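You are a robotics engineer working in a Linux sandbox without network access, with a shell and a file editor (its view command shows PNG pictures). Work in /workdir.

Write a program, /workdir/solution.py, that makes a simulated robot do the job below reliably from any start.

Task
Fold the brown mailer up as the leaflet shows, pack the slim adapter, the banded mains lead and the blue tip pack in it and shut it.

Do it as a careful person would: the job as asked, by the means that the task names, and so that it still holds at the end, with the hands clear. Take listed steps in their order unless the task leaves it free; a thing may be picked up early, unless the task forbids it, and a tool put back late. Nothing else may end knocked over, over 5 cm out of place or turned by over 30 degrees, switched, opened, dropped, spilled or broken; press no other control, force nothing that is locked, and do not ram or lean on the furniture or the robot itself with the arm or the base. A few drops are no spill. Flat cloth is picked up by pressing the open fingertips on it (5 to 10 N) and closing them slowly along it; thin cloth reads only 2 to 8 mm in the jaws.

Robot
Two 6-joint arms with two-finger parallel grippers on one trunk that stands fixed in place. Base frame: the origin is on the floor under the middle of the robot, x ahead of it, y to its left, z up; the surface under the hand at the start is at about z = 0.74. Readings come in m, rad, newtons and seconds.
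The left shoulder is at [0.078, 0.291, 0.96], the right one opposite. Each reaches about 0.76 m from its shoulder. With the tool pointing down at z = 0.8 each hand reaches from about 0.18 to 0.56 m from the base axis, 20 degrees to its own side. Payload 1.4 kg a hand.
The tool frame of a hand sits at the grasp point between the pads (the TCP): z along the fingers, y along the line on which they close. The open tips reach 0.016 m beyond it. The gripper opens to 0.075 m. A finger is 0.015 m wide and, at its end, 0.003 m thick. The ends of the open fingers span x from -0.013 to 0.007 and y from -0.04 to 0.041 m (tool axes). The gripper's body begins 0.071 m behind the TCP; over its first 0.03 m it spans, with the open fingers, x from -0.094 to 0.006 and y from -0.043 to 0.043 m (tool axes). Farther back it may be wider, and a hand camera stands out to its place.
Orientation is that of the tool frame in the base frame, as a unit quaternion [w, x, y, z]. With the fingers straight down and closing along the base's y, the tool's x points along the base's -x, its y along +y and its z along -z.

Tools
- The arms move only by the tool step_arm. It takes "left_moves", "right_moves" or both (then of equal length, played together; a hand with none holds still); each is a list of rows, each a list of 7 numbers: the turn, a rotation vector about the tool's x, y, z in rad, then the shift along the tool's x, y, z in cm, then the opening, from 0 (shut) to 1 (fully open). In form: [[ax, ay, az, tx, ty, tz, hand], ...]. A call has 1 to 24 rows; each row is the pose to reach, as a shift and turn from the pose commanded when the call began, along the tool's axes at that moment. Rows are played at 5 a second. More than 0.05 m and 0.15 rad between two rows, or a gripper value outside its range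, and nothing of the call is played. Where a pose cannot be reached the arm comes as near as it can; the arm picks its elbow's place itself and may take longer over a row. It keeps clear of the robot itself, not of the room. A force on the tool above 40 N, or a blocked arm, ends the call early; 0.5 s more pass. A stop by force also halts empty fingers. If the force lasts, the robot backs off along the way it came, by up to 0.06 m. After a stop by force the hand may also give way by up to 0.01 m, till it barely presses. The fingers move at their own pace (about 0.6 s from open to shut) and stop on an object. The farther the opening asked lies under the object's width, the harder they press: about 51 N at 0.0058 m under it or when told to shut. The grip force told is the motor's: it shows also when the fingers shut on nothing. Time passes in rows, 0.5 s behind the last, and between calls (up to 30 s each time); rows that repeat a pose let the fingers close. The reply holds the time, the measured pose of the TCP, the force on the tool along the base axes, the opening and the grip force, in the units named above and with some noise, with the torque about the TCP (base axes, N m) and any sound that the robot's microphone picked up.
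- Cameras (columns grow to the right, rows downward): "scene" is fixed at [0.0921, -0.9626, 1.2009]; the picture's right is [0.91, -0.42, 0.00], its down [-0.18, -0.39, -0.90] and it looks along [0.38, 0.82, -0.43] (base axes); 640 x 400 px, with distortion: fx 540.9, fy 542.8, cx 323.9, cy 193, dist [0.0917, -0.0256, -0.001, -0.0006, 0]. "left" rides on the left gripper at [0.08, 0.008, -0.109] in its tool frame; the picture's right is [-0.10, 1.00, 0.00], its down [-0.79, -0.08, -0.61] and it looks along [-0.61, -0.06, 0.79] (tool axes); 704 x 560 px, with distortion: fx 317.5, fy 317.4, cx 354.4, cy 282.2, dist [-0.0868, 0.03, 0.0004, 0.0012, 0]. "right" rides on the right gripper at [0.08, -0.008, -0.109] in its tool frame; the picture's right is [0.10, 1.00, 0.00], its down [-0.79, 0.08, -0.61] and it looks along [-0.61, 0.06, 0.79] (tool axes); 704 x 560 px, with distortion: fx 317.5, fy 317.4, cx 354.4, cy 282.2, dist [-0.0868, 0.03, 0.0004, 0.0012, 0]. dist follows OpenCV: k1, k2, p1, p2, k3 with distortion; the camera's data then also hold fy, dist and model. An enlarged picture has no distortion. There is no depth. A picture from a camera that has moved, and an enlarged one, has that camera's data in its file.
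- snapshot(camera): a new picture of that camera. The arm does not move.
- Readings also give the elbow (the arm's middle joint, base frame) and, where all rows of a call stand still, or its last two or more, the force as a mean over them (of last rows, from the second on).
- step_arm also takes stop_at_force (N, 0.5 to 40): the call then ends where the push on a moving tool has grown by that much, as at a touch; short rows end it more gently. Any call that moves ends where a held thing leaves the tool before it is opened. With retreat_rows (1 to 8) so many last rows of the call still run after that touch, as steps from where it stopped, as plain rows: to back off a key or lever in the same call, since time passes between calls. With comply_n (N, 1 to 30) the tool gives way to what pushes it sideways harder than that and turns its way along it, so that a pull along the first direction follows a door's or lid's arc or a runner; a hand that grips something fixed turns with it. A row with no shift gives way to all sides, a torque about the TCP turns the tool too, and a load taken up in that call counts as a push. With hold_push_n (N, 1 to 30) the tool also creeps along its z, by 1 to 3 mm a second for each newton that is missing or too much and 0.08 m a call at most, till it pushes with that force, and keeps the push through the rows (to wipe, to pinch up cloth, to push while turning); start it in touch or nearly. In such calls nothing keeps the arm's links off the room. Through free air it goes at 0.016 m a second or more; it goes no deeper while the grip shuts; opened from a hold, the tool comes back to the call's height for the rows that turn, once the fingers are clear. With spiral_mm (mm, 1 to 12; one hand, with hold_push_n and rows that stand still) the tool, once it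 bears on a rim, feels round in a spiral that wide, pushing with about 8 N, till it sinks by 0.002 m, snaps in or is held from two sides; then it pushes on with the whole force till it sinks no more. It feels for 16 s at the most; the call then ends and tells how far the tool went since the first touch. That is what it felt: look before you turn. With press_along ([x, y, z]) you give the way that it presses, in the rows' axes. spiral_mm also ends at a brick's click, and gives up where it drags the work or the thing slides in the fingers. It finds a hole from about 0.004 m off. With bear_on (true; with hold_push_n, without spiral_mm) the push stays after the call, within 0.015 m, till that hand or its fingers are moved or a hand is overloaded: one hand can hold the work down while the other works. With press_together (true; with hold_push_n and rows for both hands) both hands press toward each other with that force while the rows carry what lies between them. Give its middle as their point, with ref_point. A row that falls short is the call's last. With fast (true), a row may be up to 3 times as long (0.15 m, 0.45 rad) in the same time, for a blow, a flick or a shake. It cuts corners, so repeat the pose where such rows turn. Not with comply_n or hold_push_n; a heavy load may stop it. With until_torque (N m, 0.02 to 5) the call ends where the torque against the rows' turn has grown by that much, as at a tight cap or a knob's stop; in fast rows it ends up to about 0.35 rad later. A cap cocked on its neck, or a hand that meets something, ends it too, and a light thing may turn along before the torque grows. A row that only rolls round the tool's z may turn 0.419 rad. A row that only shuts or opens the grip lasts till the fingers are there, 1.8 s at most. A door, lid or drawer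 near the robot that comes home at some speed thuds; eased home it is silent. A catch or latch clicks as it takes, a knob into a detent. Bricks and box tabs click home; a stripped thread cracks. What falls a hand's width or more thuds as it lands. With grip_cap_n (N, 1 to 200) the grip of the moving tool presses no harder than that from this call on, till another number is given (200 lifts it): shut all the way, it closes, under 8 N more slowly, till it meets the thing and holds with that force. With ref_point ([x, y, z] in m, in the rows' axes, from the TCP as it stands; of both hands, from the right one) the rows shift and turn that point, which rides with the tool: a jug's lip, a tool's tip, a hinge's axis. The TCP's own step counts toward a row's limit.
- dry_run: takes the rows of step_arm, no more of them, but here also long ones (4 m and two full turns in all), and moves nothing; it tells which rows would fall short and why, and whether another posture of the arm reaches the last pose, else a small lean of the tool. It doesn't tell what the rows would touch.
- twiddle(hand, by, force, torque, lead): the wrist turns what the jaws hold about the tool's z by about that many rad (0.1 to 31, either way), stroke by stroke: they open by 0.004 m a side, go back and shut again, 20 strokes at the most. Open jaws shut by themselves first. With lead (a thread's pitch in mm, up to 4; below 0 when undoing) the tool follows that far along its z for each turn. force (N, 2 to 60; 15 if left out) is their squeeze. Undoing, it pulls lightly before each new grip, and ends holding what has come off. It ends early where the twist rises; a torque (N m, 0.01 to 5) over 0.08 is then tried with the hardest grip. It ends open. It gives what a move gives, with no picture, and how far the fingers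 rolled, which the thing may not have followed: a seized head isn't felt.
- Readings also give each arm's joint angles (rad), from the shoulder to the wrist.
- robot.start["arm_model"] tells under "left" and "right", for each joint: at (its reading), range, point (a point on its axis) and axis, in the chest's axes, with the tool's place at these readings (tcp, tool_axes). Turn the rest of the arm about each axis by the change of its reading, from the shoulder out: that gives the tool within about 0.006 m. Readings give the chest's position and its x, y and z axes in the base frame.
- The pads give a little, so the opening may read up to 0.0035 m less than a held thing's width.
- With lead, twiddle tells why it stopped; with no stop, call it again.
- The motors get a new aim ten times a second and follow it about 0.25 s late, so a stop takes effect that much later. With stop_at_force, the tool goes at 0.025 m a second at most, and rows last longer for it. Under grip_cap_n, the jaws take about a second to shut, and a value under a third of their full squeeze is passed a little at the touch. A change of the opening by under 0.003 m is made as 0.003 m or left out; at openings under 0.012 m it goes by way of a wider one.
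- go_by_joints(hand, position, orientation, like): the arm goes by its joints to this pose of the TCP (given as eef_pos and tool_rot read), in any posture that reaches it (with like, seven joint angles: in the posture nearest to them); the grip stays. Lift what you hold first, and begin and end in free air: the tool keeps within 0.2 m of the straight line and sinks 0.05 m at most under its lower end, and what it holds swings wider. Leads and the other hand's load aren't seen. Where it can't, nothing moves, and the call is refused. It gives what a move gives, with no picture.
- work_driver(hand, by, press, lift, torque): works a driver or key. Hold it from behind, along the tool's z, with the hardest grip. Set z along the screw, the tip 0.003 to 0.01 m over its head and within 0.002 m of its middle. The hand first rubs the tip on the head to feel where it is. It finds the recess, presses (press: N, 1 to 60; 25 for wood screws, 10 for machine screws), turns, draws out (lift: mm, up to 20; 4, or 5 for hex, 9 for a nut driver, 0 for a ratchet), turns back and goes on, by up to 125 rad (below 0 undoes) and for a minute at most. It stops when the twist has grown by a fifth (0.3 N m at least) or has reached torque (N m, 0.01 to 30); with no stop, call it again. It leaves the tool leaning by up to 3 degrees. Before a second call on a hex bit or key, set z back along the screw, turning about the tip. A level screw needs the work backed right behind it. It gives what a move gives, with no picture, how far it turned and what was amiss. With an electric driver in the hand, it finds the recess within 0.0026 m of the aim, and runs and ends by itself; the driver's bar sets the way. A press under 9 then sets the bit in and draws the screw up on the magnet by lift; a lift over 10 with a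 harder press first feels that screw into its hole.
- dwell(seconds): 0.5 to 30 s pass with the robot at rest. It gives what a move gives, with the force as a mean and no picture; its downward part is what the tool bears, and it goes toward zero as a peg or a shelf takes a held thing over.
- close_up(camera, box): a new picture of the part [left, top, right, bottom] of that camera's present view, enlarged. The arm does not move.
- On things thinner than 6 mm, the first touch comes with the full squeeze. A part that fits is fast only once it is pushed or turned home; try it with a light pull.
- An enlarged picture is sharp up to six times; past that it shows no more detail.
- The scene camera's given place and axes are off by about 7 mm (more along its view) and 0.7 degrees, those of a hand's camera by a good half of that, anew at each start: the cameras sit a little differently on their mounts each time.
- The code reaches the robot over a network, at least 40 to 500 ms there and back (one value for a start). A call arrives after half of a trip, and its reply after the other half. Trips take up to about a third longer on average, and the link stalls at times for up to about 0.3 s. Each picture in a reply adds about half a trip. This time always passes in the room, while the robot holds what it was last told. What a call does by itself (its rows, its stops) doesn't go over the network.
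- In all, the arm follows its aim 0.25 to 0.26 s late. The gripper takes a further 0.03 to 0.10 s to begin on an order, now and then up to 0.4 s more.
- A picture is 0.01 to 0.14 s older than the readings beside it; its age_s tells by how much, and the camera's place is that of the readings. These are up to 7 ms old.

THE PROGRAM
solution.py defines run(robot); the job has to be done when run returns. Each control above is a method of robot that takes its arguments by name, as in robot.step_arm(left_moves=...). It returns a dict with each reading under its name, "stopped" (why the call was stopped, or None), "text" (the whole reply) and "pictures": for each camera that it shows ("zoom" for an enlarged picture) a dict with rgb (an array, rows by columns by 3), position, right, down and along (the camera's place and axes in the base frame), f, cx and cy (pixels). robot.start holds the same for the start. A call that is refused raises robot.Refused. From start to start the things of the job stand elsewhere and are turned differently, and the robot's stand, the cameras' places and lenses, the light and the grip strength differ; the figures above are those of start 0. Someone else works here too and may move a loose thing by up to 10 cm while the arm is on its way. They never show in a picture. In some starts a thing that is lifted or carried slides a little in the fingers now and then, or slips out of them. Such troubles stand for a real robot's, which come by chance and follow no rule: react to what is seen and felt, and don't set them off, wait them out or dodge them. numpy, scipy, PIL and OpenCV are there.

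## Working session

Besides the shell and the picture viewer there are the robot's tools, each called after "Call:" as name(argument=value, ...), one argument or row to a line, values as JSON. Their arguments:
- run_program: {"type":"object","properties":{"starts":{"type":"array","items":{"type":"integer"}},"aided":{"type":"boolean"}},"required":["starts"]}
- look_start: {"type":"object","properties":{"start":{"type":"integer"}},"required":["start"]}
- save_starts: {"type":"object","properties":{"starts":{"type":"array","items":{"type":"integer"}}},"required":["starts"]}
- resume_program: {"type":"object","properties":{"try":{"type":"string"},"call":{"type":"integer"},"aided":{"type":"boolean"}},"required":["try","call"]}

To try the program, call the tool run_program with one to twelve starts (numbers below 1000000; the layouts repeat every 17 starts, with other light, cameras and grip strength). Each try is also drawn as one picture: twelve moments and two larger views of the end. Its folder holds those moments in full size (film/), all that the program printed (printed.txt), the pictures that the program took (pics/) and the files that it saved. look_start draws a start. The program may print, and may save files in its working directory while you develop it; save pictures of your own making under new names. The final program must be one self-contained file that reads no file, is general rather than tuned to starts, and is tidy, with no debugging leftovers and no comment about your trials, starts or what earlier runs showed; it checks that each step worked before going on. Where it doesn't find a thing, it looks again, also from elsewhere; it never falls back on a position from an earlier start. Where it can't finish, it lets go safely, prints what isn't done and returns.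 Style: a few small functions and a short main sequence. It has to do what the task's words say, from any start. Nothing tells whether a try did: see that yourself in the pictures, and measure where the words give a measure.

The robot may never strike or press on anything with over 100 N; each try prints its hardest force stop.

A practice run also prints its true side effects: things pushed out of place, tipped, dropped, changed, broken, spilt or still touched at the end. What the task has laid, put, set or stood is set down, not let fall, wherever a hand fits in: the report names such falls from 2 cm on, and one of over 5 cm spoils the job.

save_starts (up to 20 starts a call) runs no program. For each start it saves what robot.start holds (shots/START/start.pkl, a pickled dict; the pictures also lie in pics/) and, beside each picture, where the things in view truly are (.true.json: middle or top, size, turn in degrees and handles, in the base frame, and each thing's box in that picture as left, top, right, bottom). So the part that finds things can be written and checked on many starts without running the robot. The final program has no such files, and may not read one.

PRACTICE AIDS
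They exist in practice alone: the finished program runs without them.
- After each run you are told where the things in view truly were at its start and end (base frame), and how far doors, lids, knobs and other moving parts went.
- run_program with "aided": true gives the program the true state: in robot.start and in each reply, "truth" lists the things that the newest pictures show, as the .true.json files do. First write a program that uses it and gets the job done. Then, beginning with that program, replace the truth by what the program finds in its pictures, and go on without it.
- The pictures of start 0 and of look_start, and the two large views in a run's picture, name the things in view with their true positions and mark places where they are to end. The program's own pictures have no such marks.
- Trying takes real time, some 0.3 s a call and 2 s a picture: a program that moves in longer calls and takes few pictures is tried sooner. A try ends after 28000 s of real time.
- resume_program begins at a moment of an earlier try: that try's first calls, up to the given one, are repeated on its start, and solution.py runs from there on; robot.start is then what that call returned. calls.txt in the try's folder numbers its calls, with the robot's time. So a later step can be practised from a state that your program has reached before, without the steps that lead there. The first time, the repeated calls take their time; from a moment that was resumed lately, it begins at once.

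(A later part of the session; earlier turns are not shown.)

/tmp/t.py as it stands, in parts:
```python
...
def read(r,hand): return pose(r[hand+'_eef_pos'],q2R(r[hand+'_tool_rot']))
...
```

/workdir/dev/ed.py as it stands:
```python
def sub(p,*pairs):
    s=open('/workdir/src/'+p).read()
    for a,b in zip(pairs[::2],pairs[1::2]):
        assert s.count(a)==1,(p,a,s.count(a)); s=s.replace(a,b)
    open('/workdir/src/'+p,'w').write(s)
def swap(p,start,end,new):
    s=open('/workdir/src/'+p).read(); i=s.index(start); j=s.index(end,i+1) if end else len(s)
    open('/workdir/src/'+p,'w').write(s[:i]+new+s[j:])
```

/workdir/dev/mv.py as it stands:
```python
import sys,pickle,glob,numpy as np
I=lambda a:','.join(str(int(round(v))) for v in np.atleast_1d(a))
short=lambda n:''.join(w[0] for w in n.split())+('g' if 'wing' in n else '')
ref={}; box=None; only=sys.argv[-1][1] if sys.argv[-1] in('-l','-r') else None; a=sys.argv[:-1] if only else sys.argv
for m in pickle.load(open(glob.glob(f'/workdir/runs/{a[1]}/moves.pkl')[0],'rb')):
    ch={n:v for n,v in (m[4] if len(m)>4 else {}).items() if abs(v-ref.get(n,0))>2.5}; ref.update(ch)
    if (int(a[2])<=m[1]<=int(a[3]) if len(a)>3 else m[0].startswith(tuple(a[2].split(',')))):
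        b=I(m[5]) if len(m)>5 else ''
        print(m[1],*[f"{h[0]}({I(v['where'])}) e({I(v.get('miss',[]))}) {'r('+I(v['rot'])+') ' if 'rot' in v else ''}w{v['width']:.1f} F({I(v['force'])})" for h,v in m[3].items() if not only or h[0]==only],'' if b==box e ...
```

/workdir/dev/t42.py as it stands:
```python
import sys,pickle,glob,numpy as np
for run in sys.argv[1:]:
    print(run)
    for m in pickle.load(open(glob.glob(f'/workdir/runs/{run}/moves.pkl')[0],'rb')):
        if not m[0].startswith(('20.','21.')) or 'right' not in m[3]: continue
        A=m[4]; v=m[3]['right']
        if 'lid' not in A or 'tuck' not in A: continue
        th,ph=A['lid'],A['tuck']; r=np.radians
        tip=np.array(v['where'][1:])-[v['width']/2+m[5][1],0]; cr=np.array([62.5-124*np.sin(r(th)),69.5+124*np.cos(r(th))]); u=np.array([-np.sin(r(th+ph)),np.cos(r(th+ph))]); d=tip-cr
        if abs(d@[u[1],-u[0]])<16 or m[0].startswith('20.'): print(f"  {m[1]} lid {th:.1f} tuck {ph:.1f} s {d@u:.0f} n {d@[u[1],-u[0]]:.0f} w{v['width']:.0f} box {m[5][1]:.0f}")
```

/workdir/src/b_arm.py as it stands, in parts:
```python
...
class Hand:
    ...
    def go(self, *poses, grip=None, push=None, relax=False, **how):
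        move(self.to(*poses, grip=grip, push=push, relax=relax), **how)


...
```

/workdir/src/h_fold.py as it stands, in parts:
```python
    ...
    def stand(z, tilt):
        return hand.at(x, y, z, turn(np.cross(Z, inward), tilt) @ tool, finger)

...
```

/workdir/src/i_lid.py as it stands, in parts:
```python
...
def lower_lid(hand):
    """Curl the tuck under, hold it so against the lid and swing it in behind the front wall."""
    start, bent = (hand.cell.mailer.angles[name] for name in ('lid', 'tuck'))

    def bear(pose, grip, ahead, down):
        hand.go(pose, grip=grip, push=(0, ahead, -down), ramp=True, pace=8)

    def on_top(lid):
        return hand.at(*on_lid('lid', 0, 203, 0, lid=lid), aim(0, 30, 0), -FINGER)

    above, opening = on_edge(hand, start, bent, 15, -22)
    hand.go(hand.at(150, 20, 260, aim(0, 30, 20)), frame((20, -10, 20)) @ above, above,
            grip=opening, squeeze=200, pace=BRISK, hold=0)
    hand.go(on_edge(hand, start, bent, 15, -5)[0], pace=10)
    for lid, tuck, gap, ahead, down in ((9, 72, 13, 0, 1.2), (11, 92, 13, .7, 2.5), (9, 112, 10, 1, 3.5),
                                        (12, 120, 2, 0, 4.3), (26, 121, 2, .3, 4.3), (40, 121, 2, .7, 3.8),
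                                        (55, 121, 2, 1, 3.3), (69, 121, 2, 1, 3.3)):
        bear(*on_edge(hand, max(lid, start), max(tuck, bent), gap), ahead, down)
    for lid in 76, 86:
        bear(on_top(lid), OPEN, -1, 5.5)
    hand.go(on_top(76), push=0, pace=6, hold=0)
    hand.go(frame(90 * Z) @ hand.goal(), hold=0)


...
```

Call:
resume_program(
  try="095_start4",
  call=465,
  aided=true,
)

```text
start 4: the program ran to its end; ended at 762 s after 39 calls; force stops 0; side effects: none; picture: runs/112_start4/film.png
truly, at the start (base frame, m): brown mailer middle [0.407, -0.023, 0.741], turned -67.0 degrees; slim adapter middle [0.328, 0.297, 0.753], turned 65.0 degrees; brown mailer inside top [0.411, -0.021, 0.743], turned -67.0 degrees; banded mains lead middle [0.544, 0.308, 0.749], turned -49.0 degrees; blue tip pack middle [0.474, -0.341, 0.749], turned -38.0 degrees; brown mailer left inner wall middle [0.325, 0.173, 0.741], turned to 0.0 degrees (shut 90.0, open 0.0); brown mailer front wall middle [0.317, -0.06, 0.741], turned to 0.0 degrees (shut 90.0, open 0.0); brown mailer left wall top middle [0.339, 0.139, 0.741], turned to 0.0 degrees (shut 90.0, open 0.0); brown mailer left outer wall middle [0.354, 0.104, 0.741], turned to 0.0 degrees (shut 90.0, open 0.0); brown mailer right front ear middle [0.367, -0.179, 0.741], turned to -0.0 degrees (shut 90.0, open 0.0); brown mailer left back ear middle [0.446, 0.134, 0.741], turned to 0.0 degrees (shut 90.0, open 0.0); brown mailer right outer wall middle [0.46, -0.149, 0.741], turned to 0.0 degrees (shut 90.0, open 0.0); brown mailer left front ear middle [0.268, 0.059, 0.741], turned to -0.0 degrees (shut 90.0, open 0.0); brown mailer right wall top middle [0.474, -0.184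, 0.741], turned to 0.0 degrees (shut 90.0, open 0.0); brown mailer left lid wing middle [0.542, 0.161, 0.741], turned to 0.0 degrees (shut 90.0, open 0.0); brown mailer right inner wall middle [0.489, -0.218, 0.741], turned to 0.0 degrees (shut 90.0, open 0.0)
truly, at the end (base frame, m): brown mailer right wall top middle [0.377, -0.095, 0.81], turned to 81.2 degrees (shut 90.0, open 0.0); brown mailer left wall top middle [0.368, 0.105, 0.81], turned to 81.7 degrees (shut 90.0, open 0.0); brown mailer right front ear middle [0.341, -0.097, 0.775], turned to 89.6 degrees (shut 90.0, open 0.0); brown mailer right lid wing middle [0.377, -0.086, 0.782], turned to 93.0 degrees (shut 90.0, open 0.0); brown mailer right outer wall middle [0.377, -0.099, 0.776], turned to 89.7 degrees (shut 90.0, open 0.0); brown mailer right inner wall middle [0.377, -0.092, 0.777], turned to 98.1 degrees (shut 90.0, open 0.0); brown mailer left outer wall middle [0.368, 0.108, 0.776], turned to 89.7 degrees (shut 90.0, open 0.0); brown mailer left front ear middle [0.332, 0.103, 0.775], turned to 89.6 degrees (shut 90.0, open 0.0); brown mailer left lid wing middle [0.369, 0.095, 0.782], turned to 93.4 degrees (shut 90.0, open 0.0); brown mailer left inner wall middle [0.368, 0.101, 0.777], turned to 97.6 degrees (shut 90.0, open 0.0); brown mailer lid middle [0.373, 0.005, 0.807], turned to 91.4 degrees (shut 90.0, open 0.0); brown mailer front wall middle [0.308, 0.002, 0.775], turned to 89.3 degrees (shut 90.0, open 0.0); brown mailer tuck flap middle [0.311, 0.002, 0.774], turned to 88.2 degrees (shut 90.0, open 0.0); brown mailer back wall middle [0.436, 0.007, 0.776], turned to 90.7 degrees (shut 90.0, open 0.0); leaflet middle [0.711, -0.356, 0.873], turned -82.0 degrees; tape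 measure middle [0.495, 0.575, 0.773], turned -20.0 degrees
truly, parts that move: brown mailer left inner wall turns from 90 (shut) to 0 (open) degrees: 0 at the start, 0 to 97.7 on the way, 97.6 at the end; brown mailer front wall turns from 90 (shut) to 0 (open) degrees: 0 at the start, 0 to 89.5 on the way, 89.3 at the end; brown mailer left wall top turns from 90 (shut) to 0 (open) degrees: 0 at the start, 0 to 81.7 on the way, 81.7 at the end; brown mailer left outer wall turns from 90 (shut) to 0 (open) degrees: 0 at the start, 0 to 89.7 on the way, 89.7 at the end; brown mailer right front ear turns from 90 (shut) to 0 (open) degrees: -0 at the start, -0 to 89.6 on the way, 89.6 at the end; brown mailer left back ear turns from 90 (shut) to 0 (open) degrees: 0 at the start, 0 to 0 on the way, 0 at the end; brown mailer right outer wall turns from 90 (shut) to 0 (open) degrees: 0 at the start, 0 to 89.7 on the way, 89.7 at the end; brown mailer left front ear turns from 90 (shut) to 0 (open) degrees: -0 at the start, -0 to 89.6 on the way, 89.6 at the end
20 t57 | 21 l90 t101 !t89 | 22 l90 !t88
The mailer is folded, packed and shut.
t 762 calls 504 real 90
```

Call:
resume_program(
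  try="106_start14",
  call=470,
  aided=true,
)

```text
start 14: the program ran to its end; ended at 979 s after 39 calls; force stops 0; side effects: none; picture: runs/113_start14/film.png
truly, at the start (base frame, m): brown mailer middle [0.412, 0.002, 0.741], turned -98.0 degrees; slim adapter middle [0.333, 0.317, 0.753], turned -158.0 degrees; brown mailer inside top [0.416, 0.001, 0.743], turned -98.0 degrees; banded mains lead middle [0.585, 0.225, 0.749], turned 165.0 degrees; blue tip pack middle [0.345, -0.379, 0.749], turned 79.0 degrees; brown mailer right front ear middle [0.299, -0.113, 0.741], turned to -0.0 degrees (shut 90.0, open 0.0); brown mailer front wall middle [0.315, 0.015, 0.741], turned to 0.0 degrees (shut 90.0, open 0.0); brown mailer right outer wall middle [0.394, -0.135, 0.741], turned to 0.0 degrees (shut 90.0, open 0.0); brown mailer left front ear middle [0.333, 0.142, 0.741], turned to -0.0 degrees (shut 90.0, open 0.0); brown mailer right wall top middle [0.389, -0.172, 0.741], turned to 0.0 degrees (shut 90.0, open 0.0); brown mailer right inner wall middle [0.384, -0.208, 0.741], turned to 0.0 degrees (shut 90.0, open 0.0); brown mailer left wall top middle [0.436, 0.175, 0.741], turned to 0.0 degrees (shut 90.0, open 0.0); brown mailer left outer wall middle [0.43, 0.138, 0.741], turned to 0.0 degrees (shut 90.0, open 0.0); brown mailer left inner wall middle [0.44, 0.211, 0.741], turned to 0.0 degrees (shut 90.0, open 0.0); brown mailer right back ear middle [0.491, -0.139, 0.741], turned to 0.0 degrees (shut 90.0, open 0.0); brown mailer back wall middle [0.509, -0.012, 0.741], turned to -0.0 degrees (shut 90.0, open 0.0)
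truly, at the end (base frame, m): brown mailer right wall top middle [0.38, -0.078, 0.81], turned to 81.7 degrees (shut 90.0, open 0.0); brown mailer left wall top middle [0.387, 0.122, 0.81], turned to 81.6 degrees (shut 90.0, open 0.0); brown mailer right front ear middle [0.344, -0.077, 0.775], turned to 89.6 degrees (shut 90.0, open 0.0); brown mailer right lid wing middle [0.381, -0.068, 0.782], turned to 94.2 degrees (shut 90.0, open 0.0); brown mailer right outer wall middle [0.38, -0.082, 0.776], turned to 89.7 degrees (shut 90.0, open 0.0); brown mailer right inner wall middle [0.38, -0.075, 0.777], turned to 97.7 degrees (shut 90.0, open 0.0); brown mailer left front ear middle [0.351, 0.123, 0.775], turned to 89.6 degrees (shut 90.0, open 0.0); brown mailer left outer wall middle [0.387, 0.125, 0.776], turned to 89.7 degrees (shut 90.0, open 0.0); brown mailer left lid wing middle [0.387, 0.112, 0.782], turned to 93.6 degrees (shut 90.0, open 0.0); brown mailer left inner wall middle [0.387, 0.118, 0.777], turned to 97.7 degrees (shut 90.0, open 0.0); brown mailer lid middle [0.384, 0.022, 0.807], turned to 91.4 degrees (shut 90.0, open 0.0); brown mailer front wall middle [0.319, 0.024, 0.775], turned to 89.3 degrees (shut 90.0, open 0.0); brown mailer tuck flap middle [0.322, 0.024, 0.774], turned to 88.2 degrees (shut 90.0, open 0.0); brown mailer back wall middle [0.447, 0.02, 0.776], turned to 90.7 degrees (shut 90.0, open 0.0); sticky notes middle [0.59, 0.39, 0.765], turned -104.0 degrees; sticky notes middle [0.59, 0.39, 0.755], turned -94.0 degrees
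truly, parts that move: brown mailer right front ear turns from 90 (shut) to 0 (open) degrees: -0 at the start, -0 to 89.6 on the way, 89.6 at the end; brown mailer front wall turns from 90 (shut) to 0 (open) degrees: 0 at the start, 0 to 89.6 on the way, 89.3 at the end; brown mailer right outer wall turns from 90 (shut) to 0 (open) degrees: 0 at the start, 0 to 89.7 on the way, 89.7 at the end; brown mailer left front ear turns from 90 (shut) to 0 (open) degrees: -0 at the start, -0 to 89.6 on the way, 89.6 at the end; brown mailer right wall top turns from 90 (shut) to 0 (open) degrees: 0 at the start, 0 to 81.7 on the way, 81.7 at the end; brown mailer right inner wall turns from 90 (shut) to 0 (open) degrees: 0 at the start, 0 to 97.8 on the way, 97.7 at the end; brown mailer left wall top turns from 90 (shut) to 0 (open) degrees: 0 at the start, 0 to 81.6 on the way, 81.6 at the end; brown mailer left outer wall turns from 90 (shut) to 0 (open) degrees: 0 at the start, 0 to 89.7 on the way, 89.7 at the end
20 t59 !liw98 | 21 l90 t106 !t89 !liw98 | 22 l91 t101 !t88 !liw98
The mailer is folded, packed and shut.
t 978 calls 509 real 98
```

```bash
cd /workdir/dev; for r in 112_start4 113_start14; do python3 mv.py $r 21.,22. -r | cut -c1-120; done; python3 t42.py 112_start4 113_start14 | grep -v "^  46\|^  47[0-4]"
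```

```text
477 r(3,59,227) e(4,-4,-11) r(-2,-2,0) w50.0 F(6,2,1) [-1,0,0]
478 r(1,58,222) e(1,3,-3) r(0,-1,0) w50.0 F(8,2,2) 
479 r(2,35,203) e(2,4,0) r(0,-1,-1) w53.0 F(6,1,3)  l8 t74
480 r(3,29,186) e(3,1,0) r(0,-1,-1) w56.1 F(5,1,4)  t98
481 r(5,31,171) e(4,-3,-4) r(-1,-1,0) w50.3 F(-1,2,5)  l5 t115
482 r(2,26,168) e(3,1,0) r(0,-1,-1) w39.8 F(3,2,4)  l9 t123
483 r(3,15,153) e(3,8,2) r(1,-1,-1) w41.1 F(5,0,6)  l18 t129
484 r(3,-4,137) e(3,7,3) r(1,0,-1) w41.8 F(3,1,5)  l32
485 r(3,-23,113) e(3,2,0) r(0,-1,-1) w41.8 F(2,1,2)  l53
486 r(4,-34,84) e(4,-1,-6) r(-1,-1,0) w41.8 F(1,0,4)  l72 t125
487 r(1,-35,86) e(0,6,-2) r(2,0,0) w75.1 F(-1,-2,2) [-3,4,1] l78 t100
488 r(2,-45,72) e(3,0,-4) r(0,-1,0) w75.1 F(2,0,5) [-3,3,1] l91 t89
489 r(1,-40,89) e(1,1,0) r(0,0,0) w75.1 F(0,0,-3) 
490 r(-2,-38,181) e(-2,4,3) r(1,1,0) w75.1 F(0,0,-2) 
491 r(163,-42,200) e(0,1,1) r(0,0,0) w75.1 F(-3,-1,-3) [-3,3,0]
494 r(23,-33,134) e(0,-1,-1) r(0,0,0) w0.0 F(0,-1,1) [-2,0,0]
495 r(31,-39,92) e(5,-5,-6) r(-1,-1,0) w0.0 F(0,0,2) 
496 r(34,-45,76) e(8,-7,-9) r(-2,-2,-1) w0.0 F(1,0,1) 
497 r(33,-47,70) e(8,-7,-5) r(-2,-2,-1) w0.0 F(0,0,8) 
498 r(33,-47,70) e(8,-7,0) r(-2,-2,-1) w0.0 F(-1,-1,12) 
499 r(33,-49,69) e(8,-9,-1) r(-2,-2,-1) w0.0 F(-1,0,16) 
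500 r(33,-46,70) e(8,-6,0) r(-1,-2,-1) w0.0 F(-3,-3,11) 
501 r(26,-38,120) e(1,2,0) r(0,0,-1) w0.0 F(0,0,-2) 
502 r(163,-43,200) e(0,2,0) r(0,0,0) w74.5 F(0,0,-2) 
482 r(2,58,226) e(3,-6,-12) r(-2,-2,0) w50.9 F(6,3,0) [0,-1,0]
483 r(1,56,222) e(1,0,-1) r(0,-1,0) w50.9 F(6,2,2) 
484 r(1,30,202) e(1,0,-1) r(0,0,0) w54.0 F(3,0,2)  l6 t80
485 r(3,27,185) e(3,-1,-1) r(0,-1,-1) w57.2 F(5,1,3)  t100
486 r(4,31,169) e(3,-3,-6) r(-1,-1,0) w50.3 F(-1,0,4)  t117
487 r(1,28,166) e(2,3,-1) r(0,-1,-1) w38.0 F(5,1,5)  t129
488 r(2,16,154) e(2,9,3) r(2,0,-1) w42.0 F(5,1,5)  l16
489 r(2,-3,139) e(2,8,4) r(1,0,-1) w42.0 F(2,1,5)  l31
490 r(2,-20,118) e(2,6,5) r(1,0,-1) w42.0 F(2,1,4)  l47
491 r(3,-34,85) e(3,-1,-5) r(0,-1,0) w42.0 F(2,1,5)  l71
492 r(-2,-34,86) e(-2,7,-2) r(2,0,0) w75.0 F(-2,-1,3) [-2,3,1] l77 t100
493 r(-1,-42,73) e(0,3,-3) r(1,0,0) w75.0 F(2,0,6) [-1,1,0] l91 t89
494 r(1,-40,89) e(0,1,1) r(0,0,0) w75.0 F(0,0,-2) 
495 r(-4,-38,181) e(-4,4,3) r(1,1,0) w75.0 F(-1,-1,-2) 
496 r(172,-44,201) e(0,1,1) r(0,0,0) w75.0 F(0,2,-3) [-1,1,-1]
499 r(23,-33,134) e(-1,-1,-1) r(0,0,0) w0.0 F(-4,-4,0) [0,-1,0]
500 r(30,-39,92) e(4,-5,-6) r(-1,-1,0) w0.0 F(1,0,2) 
501 r(35,-44,76) e(9,-6,-9) r(-2,-2,-1) w0.0 F(1,0,2) 
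502 r(36,-46,71) e(11,-6,-4) r(-2,-2,-1) w0.0 F(0,-1,6) 
503 r(35,-46,70) e(10,-6,0) r(-1,-2,-1) w0.0 F(0,-2,14) 
504 r(35,-47,69) e(10,-7,-1) r(-1,-3,-1) w0.0 F(-1,-1,16) 
505 r(35,-46,70) e(10,-6,0) r(-1,-2,-1) w0.0 F(-2,-4,11) 
506 r(28,-37,121) e(2,3,1) r(1,-1,-1) w0.0 F(0,0,-2) 
507 r(171,-45,202) e(-1,1,1) r(0,1,0) w75.0 F(0,0,-2) 
112_start4
  477 lid 1.6 tuck 56.7 s 38 n 16 w50 box -0
  478 lid 1.7 tuck 56.7 s 37 n 11 w50 box -0
  479 lid 7.9 tuck 74.0 s 38 n 6 w53 box -0
  480 lid 7.2 tuck 97.6 s 46 n 5 w56 box -0
  481 lid 5.3 tuck 115.0 s 49 n 4 w50 box -0
  482 lid 9.2 tuck 122.9 s 43 n 6 w40 box -0
  483 lid 18.4 tuck 129.2 s 44 n 6 w41 box -0
  484 lid 32.5 tuck 130.0 s 41 n 9 w42 box -0
  485 lid 52.6 tuck 128.1 s 32 n 8 w42 box -0
  486 lid 72.1 tuck 125.0 s 23 n 6 w42 box -0
113_start14
  475 lid 5.5 tuck 89.3 s 37 n -7 w16 box 0
  476 lid 6.2 tuck 120.3 s 55 n 1 w38 box 0
  477 lid -0.5 tuck 62.0 s 50 n -5 w37 box 0
  478 lid -0.5 tuck 62.0 s 105 n -12 w37 box 0
  479 lid -0.5 tuck 62.0 s 131 n -64 w75 box 0
  482 lid -0.5 tuck 62.0 s 42 n 14 w51 box -1
  483 lid 0.3 tuck 62.1 s 40 n 12 w51 box -1
  484 lid 6.0 tuck 80.1 s 46 n 6 w54 box -1
  485 lid 5.8 tuck 100.0 s 51 n 6 w57 box -1
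  486 lid 6.1 tuck 117.1 s 48 n 4 w50 box -1
  487 lid 7.6 tuck 128.7 s 44 n 7 w38 box -1
  488 lid 15.7 tuck 130.4 s 48 n 8 w42 box -1
  489 lid 30.7 tuck 131.0 s 42 n 9 w42 box -1
  490 lid 47.3 tuck 130.8 s 36 n 10 w42 box -1
  491 lid 70.6 tuck 126.5 s 24 n 7 w42 box -1
  492 lid 77.4 tuck 99.7 s 11 n 15 w75 box 3
  495 lid 90.7 tuck 88.9 s -113 n 15 w75 box 1
```

```bash
cd /workdir; cat src/h_fold.py
```

```text
# ---------------------------------------------------------------- folding

def rest(*hands, shift=(0, 0, 0)):
    """Lift the open hands clear of the mailer, to where their cameras see all of it."""
    poses = [hand.at(180, -45, 200, aim(-85, 8, 6), within=frame(shift) @ hand.cell.station) for hand in hands]
    move(*(hand.to(pose, grip=OPEN, push=0) for hand, pose in zip(hands, poses)), pace=BRISK)


def press(hand, x, y, tool, force):
    """Hold the card down with shut fingers."""
    hand.go(hand.at(x, y, 22, tool), pace=BRISK, hold=0)
    hand.go(hand.at(x, y, 1, tool), pace=6, hold=0)
    hand.go(push=-force * Z, least=3, hold=0)


def lift(hand, height):
    hand.go(push=0, relax=True, least=2, hold=0)
    hand.go(frame(height * Z) @ hand.goal(), hold=0)


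def brace(helper, hold, push, share=.7):
    """The holding hand's leg: it takes up what the other hand pushes sideways."""
    return helper.to(push=hold + share * np.array([push[0], -push[1], 0, 0, 0, 0]))


def feel_table(hand, pose):
    """Touch the table under this pose; gives the shift that lets the fingertip skim over it."""
    hand.go(frame(15 * Z) @ pose, hold=0)
    hand.go(frame(-6 * Z) @ pose, pace=7)
    return frame(((hand.pose() - pose)[2, 3] + 3) * Z)


def prise(hand, edge, inward, tool, rise, weight=16, squeeze=5.5, ahead=0):
    """Give a flat panel its first bend: pinch its edge off the table and roll over the fingertip that stands on it."""
    inward = np.array([*inward, 0.])
    finger = FINGER * np.sign(tool[:, 1] @ inward)
    x, y = edge + (OPEN - 6 - 3 * hand.cell.attempt) * inward[:2]

    def stand(z, tilt):
        return hand.at(x, y, z, turn(np.cross(Z, inward), tilt) @ tool, finger)

    force = ahead * inward - weight * Z
    hand.go(stand(50, -3), stand(22, -3), grip=OPEN, pace=BRISK, hold=0)
    hand.go(stand(0, -3), pace=6)
    hand.go(push=np.r_[force, np.cross(finger * tool[:, 1], force)], least=3, hold=0)
    hand.go(stand(0, -2), grip=0, squeeze=squeeze, least=4, hold=2)
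    finger *= .85
    hand.go(stand(0, rise), pace=(20, 3.4))
    hand.go(grip=OPEN, push=0, least=2, hold=0)
    hand.go(stand(25, rise), stand(70, 0), pace=BRISK, hold=0)


def prise_flap(hand):
    prise(hand, (244.3, 0), (-1, 0), aim(-90, 0, 10), 40)


def prise_back_ear(hand):
    prise(hand, (160, 90), (-1, 0), aim(-90, 0, 26), 34)


def prise_front(hand):
    prise(hand, (60, -132), (0, 1), aim(0, 8, 0), 33, weight=20, squeeze=8.5, ahead=3)


def sweep(hand, hinge, outward, tool, finger, upto, force, hold, radius=50, stride=15, inward=2.5, slide=45):
    """Swing a panel up round its hinge with a fingertip under it, pushing harder wherever it stalls."""
    outward, angle = np.array(outward, float), None
    for _ in range(20):
        tip, before = hand.where(finger), angle
        out, up = (tip[:2] - hinge) @ outward, tip[2] - 1.5
        angle, reach = np.degrees(np.arctan2(up, out)), np.hypot(out, up)
        if angle > upto - 4:
            return
        if before is not None and angle < before + .6 * stride:
            force += 1
        pull, reach = (inward, reach) if angle < slide else (0, max(radius, reach - 4))
        cos, sin = polar(min(angle + stride, upto))
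        push = np.r_[-outward * (force * sin + pull * cos), force * cos - pull * sin]
        move(hand.to(hand.at(*(hinge + outward * reach * cos), 1.5 + reach * sin, tool, finger), push=push),
             brace(hand.other, hold, push), pace=12)
    raise Trouble('a panel would not swing up')


def raise_front(hand):
    """Swing the front wall up by its edge or, if a finger fits under it, right over; it springs back part way."""
    helper, holder = hand.other, aim(-90, 25, 0)
    out, up = polar(hand.cell.mailer.angles['front'], 68)
    low = up < 28
    tool = aim(0, 22, 8 if low else 15)

    def under(out, z):
        return hand.at(42, -64 - out, z, tool, FINGER)

    move(hand.to(under(out + 8, up + 50), grip=OPEN), helper.to(helper.at(45, 20, 80, holder), grip=0),
         squeeze=200, pace=BRISK, hold=0)
    press(helper, 35, 17, holder, 20)
    hold = helper.order.push
    skim = feel_table(hand, under(out + 8, 0)) if low else frame((up - 22) * Z)
    hand.go(skim @ under(out + 8, 0), pace=12, hold=0)
    hand.go(skim @ under(out - 6, 0), push=3 * Y, pace=8)
    if low:
        sweep(hand, (42, -64), (0, -1), tool, FINGER, 85, 4, hold, inward=3.5, slide=60)
    else:
        sweep(hand, (42, -64), (0, -1), tool, FINGER, 125, 4, hold, slide=0)
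        for angle, push in (148, (0, 3, -8)), (160, (0, 1, -14)), (170, (0, 0, -17)):
            move(hand.to(under(*polar(angle, 54)), push=push), helper.to(push=hold), pace=8, hold=2)
        hand.go(under(*polar(150, 52)), under(*polar(120, 52)), push=0, hold=0)
    move(hand.to(under(2, 55), under(25, 60), under(45, 62), under(50, 110), push=0), helper.to(push=hold), hold=0)
    lift(helper, 100)


def fold_front_ear(hand):
    """Sweep a front ear round until it lies against the front wall and pinch it there; it springs back square."""
    helper, holder = hand.other, aim(-90, 12, 3)

    def behind(x, y, z, grip):
        return hand.at(x, y, z, aim(0, 28, np.interp(y, (-112, -85), (1, 10))), -grip / 2)

    move(hand.to(behind(140, -112, 95, 0), behind(140, -112, 24, 0), grip=0),
         helper.to(helper.at(40, -45, 100, holder), helper.at(40, -50, 20, holder), grip=0), pace=BRISK, hold=0)
    press(helper, 40, -55.5, holder, 18)
    for x, y, grip in (140, -85, 0), (142, -62, 30), (132, -38, 60), (106, -24, 75), (85, -26, 75), (68, -36, 75):
        hand.go(behind(x, y, 24, grip), grip=grip, pace=12)
        if hand.where(-grip / 2)[0] > x + 25:
            raise Trouble('a front ear jammed')
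    hand.go(hand.at(62, -48, 26, aim(0, 28, 0), -FINGER / 2), grip=FINGER, hold=2)
    hand.go(hand.at(62, -63, 26, aim(0, 28, 0)), grip=0, squeeze=15, hold=3)
    hand.go(grip=45, hold=2)
    hand.go(behind(72, -34, 24, OPEN), behind(88, -26, 24, OPEN), behind(118, -26, 24, OPEN), grip=OPEN, hold=0)
    hand.go(behind(135, -26, 100, OPEN), pace=BRISK, hold=0)
    lift(helper, 100)


def right_front(hand):
    """Push the front wall upright, so that its ears lie flat on the floor."""
    helper, tool, holder = hand.other, aim(0, 25, 12), aim(-90, 25, 0)
    move(hand.to(hand.at(70, -100, 110, tool), hand.at(60, -97, 50, tool), grip=0),
         helper.to(helper.at(45, 0, 100, holder), grip=0), pace=BRISK, hold=0)
    press(helper, 35, -10, holder, 20)
    hand.go(hand.at(60, -66, 50, tool), push=2.5 * Y, pace=8, hold=2)
    hand.go(hand.at(60, -90, 50, tool), hand.at(80, -90, 120, tool), push=0, pace=12, hold=0)
    lift(helper, 100)


def fold_back_ear(hand):
    """Fold a back ear over while the back wall still lies flat; it springs back to upright."""
    helper, tool, holder = hand.other, aim(-80, 35, 33), aim(-90, 20, 10)

    def beside(x, z):
        return hand.at(x, 88, z, tool)

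    move(hand.to(beside(168, 100), beside(168, 60), grip=0),
         helper.to(helper.at(60, 40, 120, holder), helper.at(30, 98, 60, holder), grip=0),
         squeeze=200, pace=BRISK, hold=0)
    press(helper, 30, 98, holder, 16)
    hold = helper.order.push
    skim = feel_table(hand, beside(171, 0))
    hand.go(*(skim @ beside(x, 0) for x in (170, 165, 152)), push=-X, pace=8)
    sweep(hand, (100, 88), (1, 0), tool, 0, 150, 2, hold, radius=42, stride=22, inward=1, slide=30)
    move(hand.to(beside(58, 13), push=-3 * Z), helper.to(push=hold), pace=10)
    hand.go(beside(70, 35), beside(100, 45), beside(115, 45), beside(125, 100), push=0)
    lift(helper, 100)


def raise_back(hand):
    """Lift the back wall by one ear and then the other; this hand stays on, holding the wall up and the floor down."""
    helper, start = hand.other, hand.cell.mailer.angles['back']
    midway = 45 if start < 35 else start

    def ear(who, wall, lean, y=102, z=38, inward=0):
        along, up = polar(wall)
        return who.at(99, 64 + (y - 64) * along - z * up, 1.5 + (y - 64) * up + z * along, aim(-90, inward, lean))

    if start < midway:
        move(helper.to(ear(helper, start, start + 14, z=85), grip=41),
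             hand.to(hand.at(120, 10, 110, aim(-90, 10, 5)), grip=41), pace=BRISK, hold=0)
        helper.go(ear(helper, start, start + 8), pace=12)
        helper.go(grip=0, squeeze=200, hold=4)
        helper.go(push=-5 * Z, least=2, hold=0)
        helper.go(*(ear(helper, wall, wall + 8) for wall in np.linspace(start, midway, 4)[1:]),
                  push=(0, 0, -6, 280), pace=(20, 4))
    hand.go(ear(hand, midway, midway - 45, 110 + (midway - 45) / 2, 78), grip=41, pace=BRISK, hold=0)
    hand.go(ear(hand, midway, midway - 46), pace=12)
    hand.go(grip=0, squeeze=200, hold=4)
    move(helper.to(push=0), hand.to(push=(0, 0, -6, 280)), least=2, hold=0)
    if start < midway:
        helper.go(grip=FINGER, hold=2)
        helper.go(ear(helper, 45, 50, z=80), helper.at(150, -10, 120, aim(-90, 20, 25)), pace=BRISK, hold=0)
    hand.go(*(ear(hand, wall, wall - 46) for wall in np.linspace(midway, 90, 4)[1:]),
            push=(0, 0, -8, 280), pace=(20, 4))
    hand.go(ear(hand, 90, 44, inward=-2), push=(0, 0, -20, 100), least=3)


def hold_wall(hand):
    """Hold the mailer down by a side wall that is already locked."""
    hand.go(hand.at(102, -10, 95, aim(-90, 0, 40)), grip=FINGER, pace=BRISK)
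    hand.go(hand.at(100, 20, 36, aim(-90, 0, 44)), pace=12)
    hand.go(grip=0, squeeze=200, hold=3)
    hand.go(push=(0, 0, -18, 100), least=3)


def astride(hand, panel, x, y, slant, angles):
    """The pose that holds a panel at this point of the flat blank, the fingers lying along it at a slant."""
    along = np.array([*-polar(slant)[::-1], 0])
    pose = panel_poses(angles)[panel]
    return hand.at(*carry(pose, (x, y, CARD / 2)), pose[:3, :3] @ np.stack([np.cross(Z, along), Z, along], 1))


def crease_flap(hand):
    """Take a side flap right up to its middle creases, swing it up and fold the nearer of them well over."""
    def under(x, z):
        return hand.at(x, -25, z, aim(-90, 55, 10), -12)

    def flap(wall, top, x=171):
        return astride(hand, 'right wall top', x, -25, 106, {'right outer wall': wall, 'right wall top': top})

    hand.go(under(200, 110), under(262, 50), grip=24, pace=BRISK, hold=0)
    hand.go(under(258, 15), under(252, 7), pace=12)
    hand.go(under(230, 8), pace=8)
    hand.go(under(218, 46), push=(-.5, 0, 1.5), pace=12)
    hand.go(flap(24, 12), push=(-2, 0, 0), pace=12)
    hand.go(grip=0, squeeze=25, hold=4)
    if hand.width < 1:
        raise Trouble('a side flap was missed')
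    for wall, top in (50, 5), (80, 5):
        hand.go(flap(wall, top), push=(0, 0, -2, 0, -200))
    for wall, top in (60, 40), (45, 67), (28, 92):
        hand.go(flap(wall, top), push=(2, 0, -4, 0, -200))
    hand.go(flap(42, 58), push=0, hold=0)
    hand.go(grip=24, hold=2)
    hand.go(flap(42, 58, 262), pace=BRISK, hold=0)


def roll_wall(hand):
    """Fork a creased side flap over the ears and down, and squeeze its two walls together."""
    helper, hold = hand.other, hand.other.order.push

    def fork(x, z, lean, grip):
        return hand.at(x, -12, z, turn(Y, lean) @ aim(-90, 0, 22), -grip / 2)

    hand.go(fork(225, 110, 40, 60), fork(215, 45, 55, 60), grip=60, pace=BRISK, hold=0)
    for x, z, lean, grip, inward, down in ((175, 45, 55, 60, 0, 0), (140, 48, 55, 60, 1.5, 0), (120, 50, 55, 60, 2, 0),
                                           (106, 50, 55, 60, 3, 0), (105, 50, 40, 58, 2, 2), (105, 48, 25, 54, 2, 3),
                                           (105, 42, 10, 48, 1, 4), (105, 32, 2, 36, 1, 3), (105, 24, 0, 24, 0, 2)):
        push = np.array([-inward, 0, -down])
        move(hand.to(fork(x, z, lean, grip), grip=grip, push=push), brace(helper, hold, push, 1),
             ramp=True, squeeze=200, pace=(12, 5))
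    hand.go(fork(100, 20, 0, 0), grip=0, least=2, hold=4)


def click_wall(hand):
    """Tip the rolled wall inward, so that its tabs drop into their slots, and let go of it."""
    hand.go(push=-8 * Z, grip=0, squeeze=20, least=2, hold=0)
    for lean in 8, 15:
        hand.go(hand.at(100 + polar(lean, 25)[1], -12, 19, aim(-90, -lean, 24)), hold=2)
    hand.go(hand.at(100, -12, 22, aim(-90, 0, 24)), push=0, least=2, hold=0)
    hand.go(grip=FINGER, hold=2)
    hand.go(hand.at(100, -12, 100, aim(-90, 0, 24)), pace=BRISK, hold=0)


def fold_side(hand):
    """Roll a side flap into a wall and lock it, while the other hand holds the mailer."""
    helper, cell = hand.other, hand.cell
    if cell.mailer.angles[f'{helper.name} outer wall'] > 80:
        hold_wall(helper)
    else:
        if cell.mailer.angles['front'] < 80:
            right_front(hand)
            look(cell)
        raise_back(helper)
    look(cell, {'back': 90}, [hand])
    if cell.mailer.angles['back'] < 82:
        raise Trouble('the back wall is not upright')
    if cell.mailer.angles[f'{hand.name} wall top'] < 20:
        crease_flap(hand)
    roll_wall(hand)
    click_wall(hand)
    helper.go(push=0, least=2, hold=0)
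    helper.go(grip=FINGER, hold=2)
    helper.go(helper.at(105, 0, 95, aim(-90, 5, 40)), pace=BRISK, hold=0)
```

```bash
cd /workdir; python3 - <<'E'
exec(open('dev/ed.py').read())
sub('i_lid.py','''((9, 72, 13, 0, 1.2), (11, 92, 13, .7, 2.5), (9, 112, 10, 1, 3.5),
                                        (12, 120, 2, 0, 4.3), (26, 121, 2, .3, 4.3), (40, 121, 2, .7, 3.8),
                                        (55, 121, 2, 1, 3.3), (69, 121, 2, 1, 3.3)):''','''((9, 72, 13, 0, 1.2), (11, 92, 13, .7, 2.5), (9, 110, 10, 1, 3.5),
                                        (12, 117, 4, 0, 4.3), (26, 118, 4, 0, 4.3), (40, 118, 4, .4, 3.8),
                                        (55, 118, 4, .8, 3.3), (69, 118, 4, 1, 3.3)):''')
E
cd dev; cat ../runs/106_start3/printed.txt | cut -c1-900; python3 mv.py 106_start3 3.,5. | cut -c1-150 | head -42; python3 mv.py 106_start15 5. | cut -c1-150
```

```text
cal 0.5 | set lead 28 0,0,15,0 ok off -5,-4,-1 tilt0 | set pack 43 180,0,15,0 ok off 5,1,0 tilt0 | drag 42,-37,-36 | cal 0.8 | drag 6,-9,-3 | cal 0.7
station 365,80 at 367,82,-89 gauge 5,2,1 [8, 10, 10]
2 f4 riw11 | 3 rbe14 | 4 liw18 | 5 lbe1 | 5#1 lbe0 | 5#2 lbe2 | 5#3 lbe2 | 5#4 lbe0
Stopped because the left back ear would not fold. The mailer is not folded, not packed, not shut.
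t 318 calls 176 real 335
104 r(132,86,16) e(2,-4,-4) r(-1,-1,0) w74.9 F(1,0,1) [0,-2,0]
105 r(128,90,6) e(0,0,8) r(0,-1,0) w74.9 F(-2,-1,8) 
106 r(131,89,5) e(3,-1,7) r(0,-2,0) w74.9 F(-3,-1,21) 
107 r(131,89,5) e(3,-1,6) r(0,-1,0) w66.2 F(-4,-2,20) 
108 r(121,90,23) e(3,0,5) r(0,-1,0) w57.8 F(-4,-4,18)  rbe39
109 r(127,91,31) e(10,1,13) r(1,-4,0) w74.5 F(-5,-6,4)  rbe14
110 r(131,89,69) e(7,-2,-1) r(-1,-1,-1) w74.9 F(4,4,-1) [0,-2,1]
111 l(185,-42,206) e(2,1,6) r(1,0,0) w74.9 F(1,-1,-1) r(174,-56,201) e(-2,-2,1) r(0,0,0) w74.9 F(2,2,0) 
124 l(131,82,19) e(2,-8,-1) r(-1,0,0) w75.1 F(1,0,2) [-1,-2,0]
125 l(129,87,6) e(0,-3,8) r(0,-1,0) w74.9 F(-4,0,10) 
126 l(131,85,4) e(3,-5,6) r(-1,-1,0) w74.9 F(-3,-1,24) 
127 l(130,84,4) e(2,-6,5) r(-1,0,0) w72.7 F(-5,2,23) [-1,-1,0]
128 l(107,87,14) e(-11,-3,-3) r(-1,1,2) w30.2 F(-1,0,16) [-4,-1,0]
129 l(124,89,32) e(6,-1,14) r(0,-5,1) w74.3 F(-3,0,10) [-5,-1,0]
130 l(131,91,69) e(7,1,-1) r(0,-1,-1) w75.1 F(4,-1,0) 
131 l(182,-40,200) e(0,2,0) r(0,0,0) w75.1 F(0,-2,-2) r(177,-58,202) e(-1,-4,2) r(0,0,0) w74.9 F(2,1,0) 
134 l(130,87,17) e(0,-3,-3) r(-1,0,0) w75.1 F(0,1,2) [-1,-2,0]
135 l(131,92,6) e(-1,2,8) r(0,-1,0) w74.9 F(-3,0,10) 
136 l(133,91,4) e(2,1,6) r(0,-1,0) w74.9 F(-2,-1,24) 
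137 l(131,90,4) e(-1,0,5) r(0,0,0) w68.9 F(-3,0,21) [-3,-2,0]
138 l(112,90,13) e(-8,0,-4) r(0,1,1) w24.5 F(0,0,12) [-5,-2,0]
139 l(131,91,32) e(11,1,14) r(1,-6,0) w74.5 F(-3,1,7) [-6,-3,0]
140 l(134,92,70) e(7,2,1) r(0,-1,-1) w75.1 F(4,-2,-1) 
141 l(180,-42,199) e(2,0,-1) r(0,0,0) w75.1 F(-1,-2,-2) r(181,-60,202) e(0,-4,2) r(0,0,0) w74.9 F(1,1,-1) 
144 l(133,79,17) e(-1,-11,-3) r(-2,0,0) w75.1 F(0,2,1) [0,-3,0]
145 l(133,88,7) e(-2,-2,8) r(0,0,0) w74.9 F(-3,0,10) 
146 l(135,85,4) e(0,-5,6) r(0,-1,0) w74.9 F(-4,0,25) 
147 l(132,85,4) e(-2,-5,6) r(-1,0,0) w66.6 F(-4,0,22) [-2,-2,0]
148 l(115,87,15) e(-8,-3,-3) r(-1,1,1) w29.3 F(0,0,13) [-3,-2,0]
149 l(132,89,32) e(9,-1,14) r(0,-6,0) w74.3 F(-4,1,8) [-4,-3,0]
150 l(135,94,69) e(5,3,-1) r(0,-2,-1) w74.9 F(3,-2,-1) 
151 l(171,-38,199) e(-1,4,-1) r(0,0,0) w74.9 F(0,0,-3) r(187,-61,203) e(0,-4,3) r(0,1,0) w74.9 F(1,0,1) 
154 l(139,81,14) e(3,-9,-6) r(-2,0,0) w74.9 F(-1,0,1) [0,-3,0]
155 l(138,89,6) e(1,-1,8) r(0,-1,0) w74.9 F(-5,0,13) 
156 l(139,88,4) e(2,-2,6) r(0,-1,0) w74.9 F(-5,0,26) 
157 l(139,86,4) e(2,-4,5) r(-1,0,0) w72.4 F(-4,0,22) [-1,-2,0]
158 l(115,88,13) e(-11,-2,-5) r(-1,2,1) w23.2 F(-2,-1,14) [-5,-2,0]
159 l(134,90,32) e(7,0,14) r(0,-5,0) w74.3 F(-4,0,7) [-6,-2,0]
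160 l(138,91,70) e(5,1,0) r(0,-1,-1) w74.9 F(4,0,-2) 
161 l(167,-40,201) e(-1,1,1) r(0,0,0) w74.9 F(0,-1,-2) r(191,-64,203) e(0,-5,3) r(0,1,0) w74.9 F(0,0,0) 
164 l(141,80,16) e(1,-10,-4) r(-2,0,0) w74.9 F(1,1,1) [-1,-1,0]
165 l(141,88,6) e(0,-2,8) r(0,-1,0) w74.5 F(-5,1,13) 
141 l(130,85,18) e(0,-5,-2) r(-1,0,0) w74.8 F(2,0,1) [0,0,0]
142 l(128,89,7) e(0,-1,9) r(0,0,0) w74.8 F(-2,-1,11) 
143 l(131,87,4) e(3,-3,6) r(0,-1,0) w74.8 F(-2,-1,25) 
144 l(129,87,4) e(1,-3,6) r(0,-1,0) w72.4 F(-4,1,22) 
145 l(110,89,17) e(-7,-1,0) r(0,0,1) w37.4 F(-4,0,16) [-1,-1,0] lbe4
146 l(124,90,32) e(6,0,14) r(1,-5,0) w74.5 F(-4,1,8) [-2,-1,0]
147 l(129,90,70) e(5,0,0) r(0,-1,-1) w75.1 F(5,-2,-1) 
148 l(176,-49,201) e(0,3,1) r(0,0,0) w75.1 F(1,-1,-2) r(183,-45,206) e(-1,1,6) r(0,0,0) w74.8 F(0,1,0) 
151 l(133,83,16) e(3,-7,-5) r(-2,0,0) w75.1 F(0,0,2) [0,-2,0]
152 l(133,90,7) e(1,0,8) r(0,0,0) w74.8 F(-2,1,10) 
153 l(135,89,5) e(4,-1,7) r(0,-1,0) w74.8 F(-4,-1,24) 
154 l(131,88,4) e(0,-2,6) r(0,0,0) w63.2 F(-4,1,22) [-1,-1,0]
155 l(121,90,23) e(1,0,5) r(0,-1,0) w56.4 F(-3,2,19) [0,-2,0] lbe42
156 l(128,91,32) e(7,1,14) r(1,-4,0) w74.8 F(-4,3,6)  lbe17
157 l(132,90,70) e(6,0,0) r(0,-2,-1) w75.1 F(4,-2,-1) 
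158 l(174,-52,201) e(0,1,1) r(1,0,0) w75.1 F(0,-1,-2) r(185,-45,207) e(-1,1,7) r(1,1,0) w74.8 F(0,1,0) 
```

```bash
cd /workdir/dev; for s in 10 11 14 15 16; do echo == $s; tail -n +3 ../runs/106_start$s/printed.txt | cut -c1-330 | head -1;  python3 mv.py 106_start$s 2.,3.,4.,5.,6. | grep -v "l(.*r(\|^$" | awk '{print}' | grep -E "w(6[0-9]|7[0-3]|[1-5][0-9])\." | sed -E 's/^([0-9]+) (.)\(.*\) w([0-9.]+) F\([^)]*\)( \[[^]]*\])?/\1\2 w\3/' | tr -s ' ' | tr '\n' ';'; echo; done
```

```text
== 10
2 riw14 | 3 rbe14 | 4 liw19 | 5 lbe18 | 6 f12 | 7 f42 | 7#1 f86 rfe-36 lfe-36 | 8 f82 rfe85 | 9 f75 lfe84 | 10 f86 | 11 rbe42 | 11#1 rbe90 | 12 lbe91 | 13 b90 moved 0,3,-3 | 361 click, click | 13 row90 rwt61 riw98 moved -4,-2,-2 | 14 b91 | 403 click, click | 14 low90 lwt70 liw98 !rwt81 | set adapter 428 0,-25,15,0 ok off 4,0,0 t
121r w66.6;122r w62.5 riw41;131r w67.2;132r w58.7 rbe39;161r w68.8;162r w66.8 f37;
== 11
2 riw14 | 3 rbe14 | 4 liw15 | 5 lbe16 | 6 f11 | 7 f46 | 7#1 f86 rfe-36 lfe-37 | 8 f81 rfe86 | 9 f72 lfe86 | 10 f87 | 11 rbe90 | 12 lbe17 | 12#1 lbe90 | 13 b90 | STOP 347 2 (right hand): the held thing left the tool; the comma | 351 click, click
112r w67.4;113r w63.0 riw41;122r w69.2;123r w59.8 rbe40;152r w66.5;153r w65.3 f37;
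== 14
2 riw17 | 3 rbe12 | 4 liw12 | 5 lbe13 | 6 f8 | 7 f42 | 7#1 f88 rfe-38 lfe-38 | 8 f82 rfe91 | 9 f76 lfe86 | 10 f88 | 11 rbe93 | 12 lbe91 | 13 b88 ERR -4,4,0 | STOP 313 2 (right hand): the held thing left the tool; the comma | 318 click, click | 13 row90 rwt64 riw100 moved 5,0,-3 | 14 b90 | 362 click, click | 14 low90 lwt80 liw85 
96r w65.7;97r w61.6 riw43;106r w65.0 ;107r w55.3 rbe38;136r w65.7;137r w64.6 f35;
== 15
2 riw16 | 3 rbe14 | 4 liw15 | 5 lbe5 | 5#1 lbe18 | 6 f10 | 7 f42 | 7#1 f86 rfe-36 lfe-36 | 8 f82 rfe86 | 9 f74 lfe86 | STOP 252 14 (right hand): the force on the tool passed its limit
114r w64.6;115r w61.5 riw43;124r w66.6 ;125r w57.8 rbe39;164r w66.6;165r w64.9 f36;
== 16
2 riw3 | 2#1 riw16 | 3 rbe10 | 4 liw16 | 5 lbe12 | 6 f12 | 7 f44 | 7#1 f88 rfe-36 lfe-38 | 8 f82 rfe88 | 9 f76 lfe87 | 10 f88 | 11 rbe93 | 12 lbe92 | 13 b90 | 321 click, click | 13 row90 rwt66 riw98 moved -1,3,-2 ERR -1,6,0 | 14 b90 | 364 click, click | STOP 365 3 (left hand): the held thing left the tool; the comman | 14 low90 
90r w70.2;91r w33.8;100r w65.5 riw3;101r w60.5 riw44;110r w66.0;111r w56.1 rbe38;140r w66.2;141r w64.6 f36;
```

```bash
cd /workdir; python3 - <<'E'
exec(open('dev/ed.py').read())
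sub('h_fold.py','''    hand.go(stand(0, -2), grip=0, squeeze=squeeze, least=4, hold=2)
    finger *= .85
''','''    finger *= .85
    hand.go(stand(0, 3), grip=0, squeeze=squeeze, least=12, hold=0)
''')
E
cd dev; tail -n +3 ../runs/106_start15/printed.txt | cut -c230-1200 | head -8; python3 mv.py 106_start15 246 258 | cut -c1-190;  python3 mv.py 106_start15 344 358 | cut -c1-190; grep -E "^ *(252|353) " ../runs/106_start15/calls.txt | cut -c1-400
```

```text
8 0,0,15,0 ok off 2,-1,0 tilt0 | 17  | 18 rwg58 lwg63 !lwg57 | 491 click, click | 19 rwg88 lwg84 !rwg93 !lwg92 RELOOK | 19#1 lwg91 !rwg98 !lwg98 RELOOK | 20 l5 t62 | 21 l7 t48 moved 138,-27,-56 !l2



246 l(131,-54,98) e(-2,9,4) r(2,0,0) w74.5 F(-1,-2,-2) [2,0,0] lfe86
247 r(39,-54,7) e(-2,0,6) r(0,0,0) w0.7 F(-1,-2,6) 
248 r(37,-53,105) e(-3,1,4) r(0,1,0) w0.7 F(0,0,-2) [2,-1,0]
249 l(174,-49,200) e(0,0,1) r(0,0,1) w74.5 F(-4,0,-1) r(190,-47,198) e(3,-2,-2) r(-1,-1,0) w75.1 F(2,0,-2) 
252 l(43,0,100) e() w26.5 F(0,0,1) r(63,-98,69) e() w30.6 F(0,0,1) [-6,5,-1]
253 l(44,1,100) e(0,0,0) r(0,0,0) w7.1 F(-1,0,0) r(69,-100,67) e(5,-3,-2) r(-1,-1,0) w15.6 F(0,1,-2)  f72
254 l(44,1,100) e(0,0,0) r(0,0,0) w26.9 F(-2,0,-2) r(69,-101,67) e(6,-4,-2) r(-1,-1,0) w35.7 F(0,1,-1) 
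255 l(60,3,139) e(-1,2,3) r(1,0,0) w26.9 F(0,-2,-2) 
256 r(82,-107,131) e(2,-2,3) r(-1,-1,0) w35.7 F(-1,1,-2) 
257 l(175,-49,200) e(0,0,0) r(0,0,0) w74.5 F(3,-1,1) r(189,-47,203) e(3,-3,3) r(-1,-1,0) w74.8 F(-4,-1,-3) 
258 l(175,-49,200) e(0,0,0) r(0,0,0) w74.5 F(4,-1,1) r(189,-48,203) e(3,-3,3) r(-1,-1,0) w74.8 F(-4,-2,-2) 
344 l(99,24,41) e(2,2,2) r(-1,1,-2) w2.0 F(-4,2,18) r(157,-12,69) e(1,1,0) r(0,0,0) w59.5 F(-3,-2,2) [-1,-4,-1] row44 rwt55 riw16
345 l(98,24,41) e(1,2,2) r(-1,1,-2) w2.0 F(-3,4,18) r(118,-11,77) e(-4,1,5) r(1,1,1) w59.8 F(-1,-3,2)  row60 rwt62 riw18
346 l(98,24,41) e(1,2,2) r(-1,1,-2) w2.0 F(-3,3,19) r(102,-11,77) e(-1,1,3) r(1,0,0) w59.8 F(-3,-4,2)  row76 rwt53
347 l(98,24,41) e(1,2,2) r(-1,1,-2) w2.0 F(-1,5,18) r(88,-11,76) e(0,1,1) r(0,0,0) w59.8 F(-2,-5,3) [-2,-5,-2] rfe90 row90 rwt50 riw16
348 l(98,25,41) e(1,3,2) r(-1,1,-2) w2.0 F(-2,2,18) r(83,-13,67) e(1,-1,-1) r(0,0,0) w56.8 F(0,-2,-2)  rwt62
349 l(98,25,41) e(1,3,2) r(-1,1,-2) w2.0 F(-2,3,18) r(80,-14,58) e(-1,-2,-2) r(0,0,1) w54.1 F(-3,-4,2)  rwt78 riw23
350 l(98,25,41) e(1,3,2) r(-1,1,-2) w2.0 F(-4,3,19) r(81,-14,43) e(-1,-2,-4) r(0,0,1) w49.0 F(-2,-4,3)  rbe90 rwt97 riw29
351 l(98,25,41) e(1,3,2) r(-1,1,-2) w2.0 F(-4,3,18) r(85,-14,32) e(-2,-2,0) r(0,0,1) w36.4 F(-3,-3,3)  riw48
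352 l(99,25,41) e(2,3,2) r(-1,1,-2) w2.0 F(-2,2,18) r(91,-14,30) e(-2,-2,6) r(0,0,1) w24.8 F(-5,-4,6)  riw62
353 r(101,-10,31) e() w8.5 F(-1,0,2) [-1,-4,-2] rwt71 riw109
354 l(97,31,46) e(-1,1,0) r(0,0,0) w2.0 F(0,1,1) r(101,-10,31) e(0,0,0) r(0,0,0) w8.5 F(-1,1,0) 
355 l(97,32,47) e(0,1,1) r(0,0,0) w22.1 F(0,-1,-1) r(100,-10,31) e(0,0,0) r(0,0,0) w28.6 F(0,0,-1) [-1,-5,-2] b83 rwt75 riw104 lbe91
356 l(93,6,118) e(-2,3,0) r(0,0,1) w22.1 F(1,1,-4) 
357 r(98,-23,131) e(-2,3,4) r(1,1,0) w28.6 F(0,0,-2) 
358 l(166,-62,200) e(1,2,0) r(0,-1,0) w75.1 F(-3,-2,-1) r(197,-50,202) e(2,1,2) r(0,0,-1) w75.1 F(-1,0,-3) 
252 430.4 s step_arm
353 596.5 s step_arm
```

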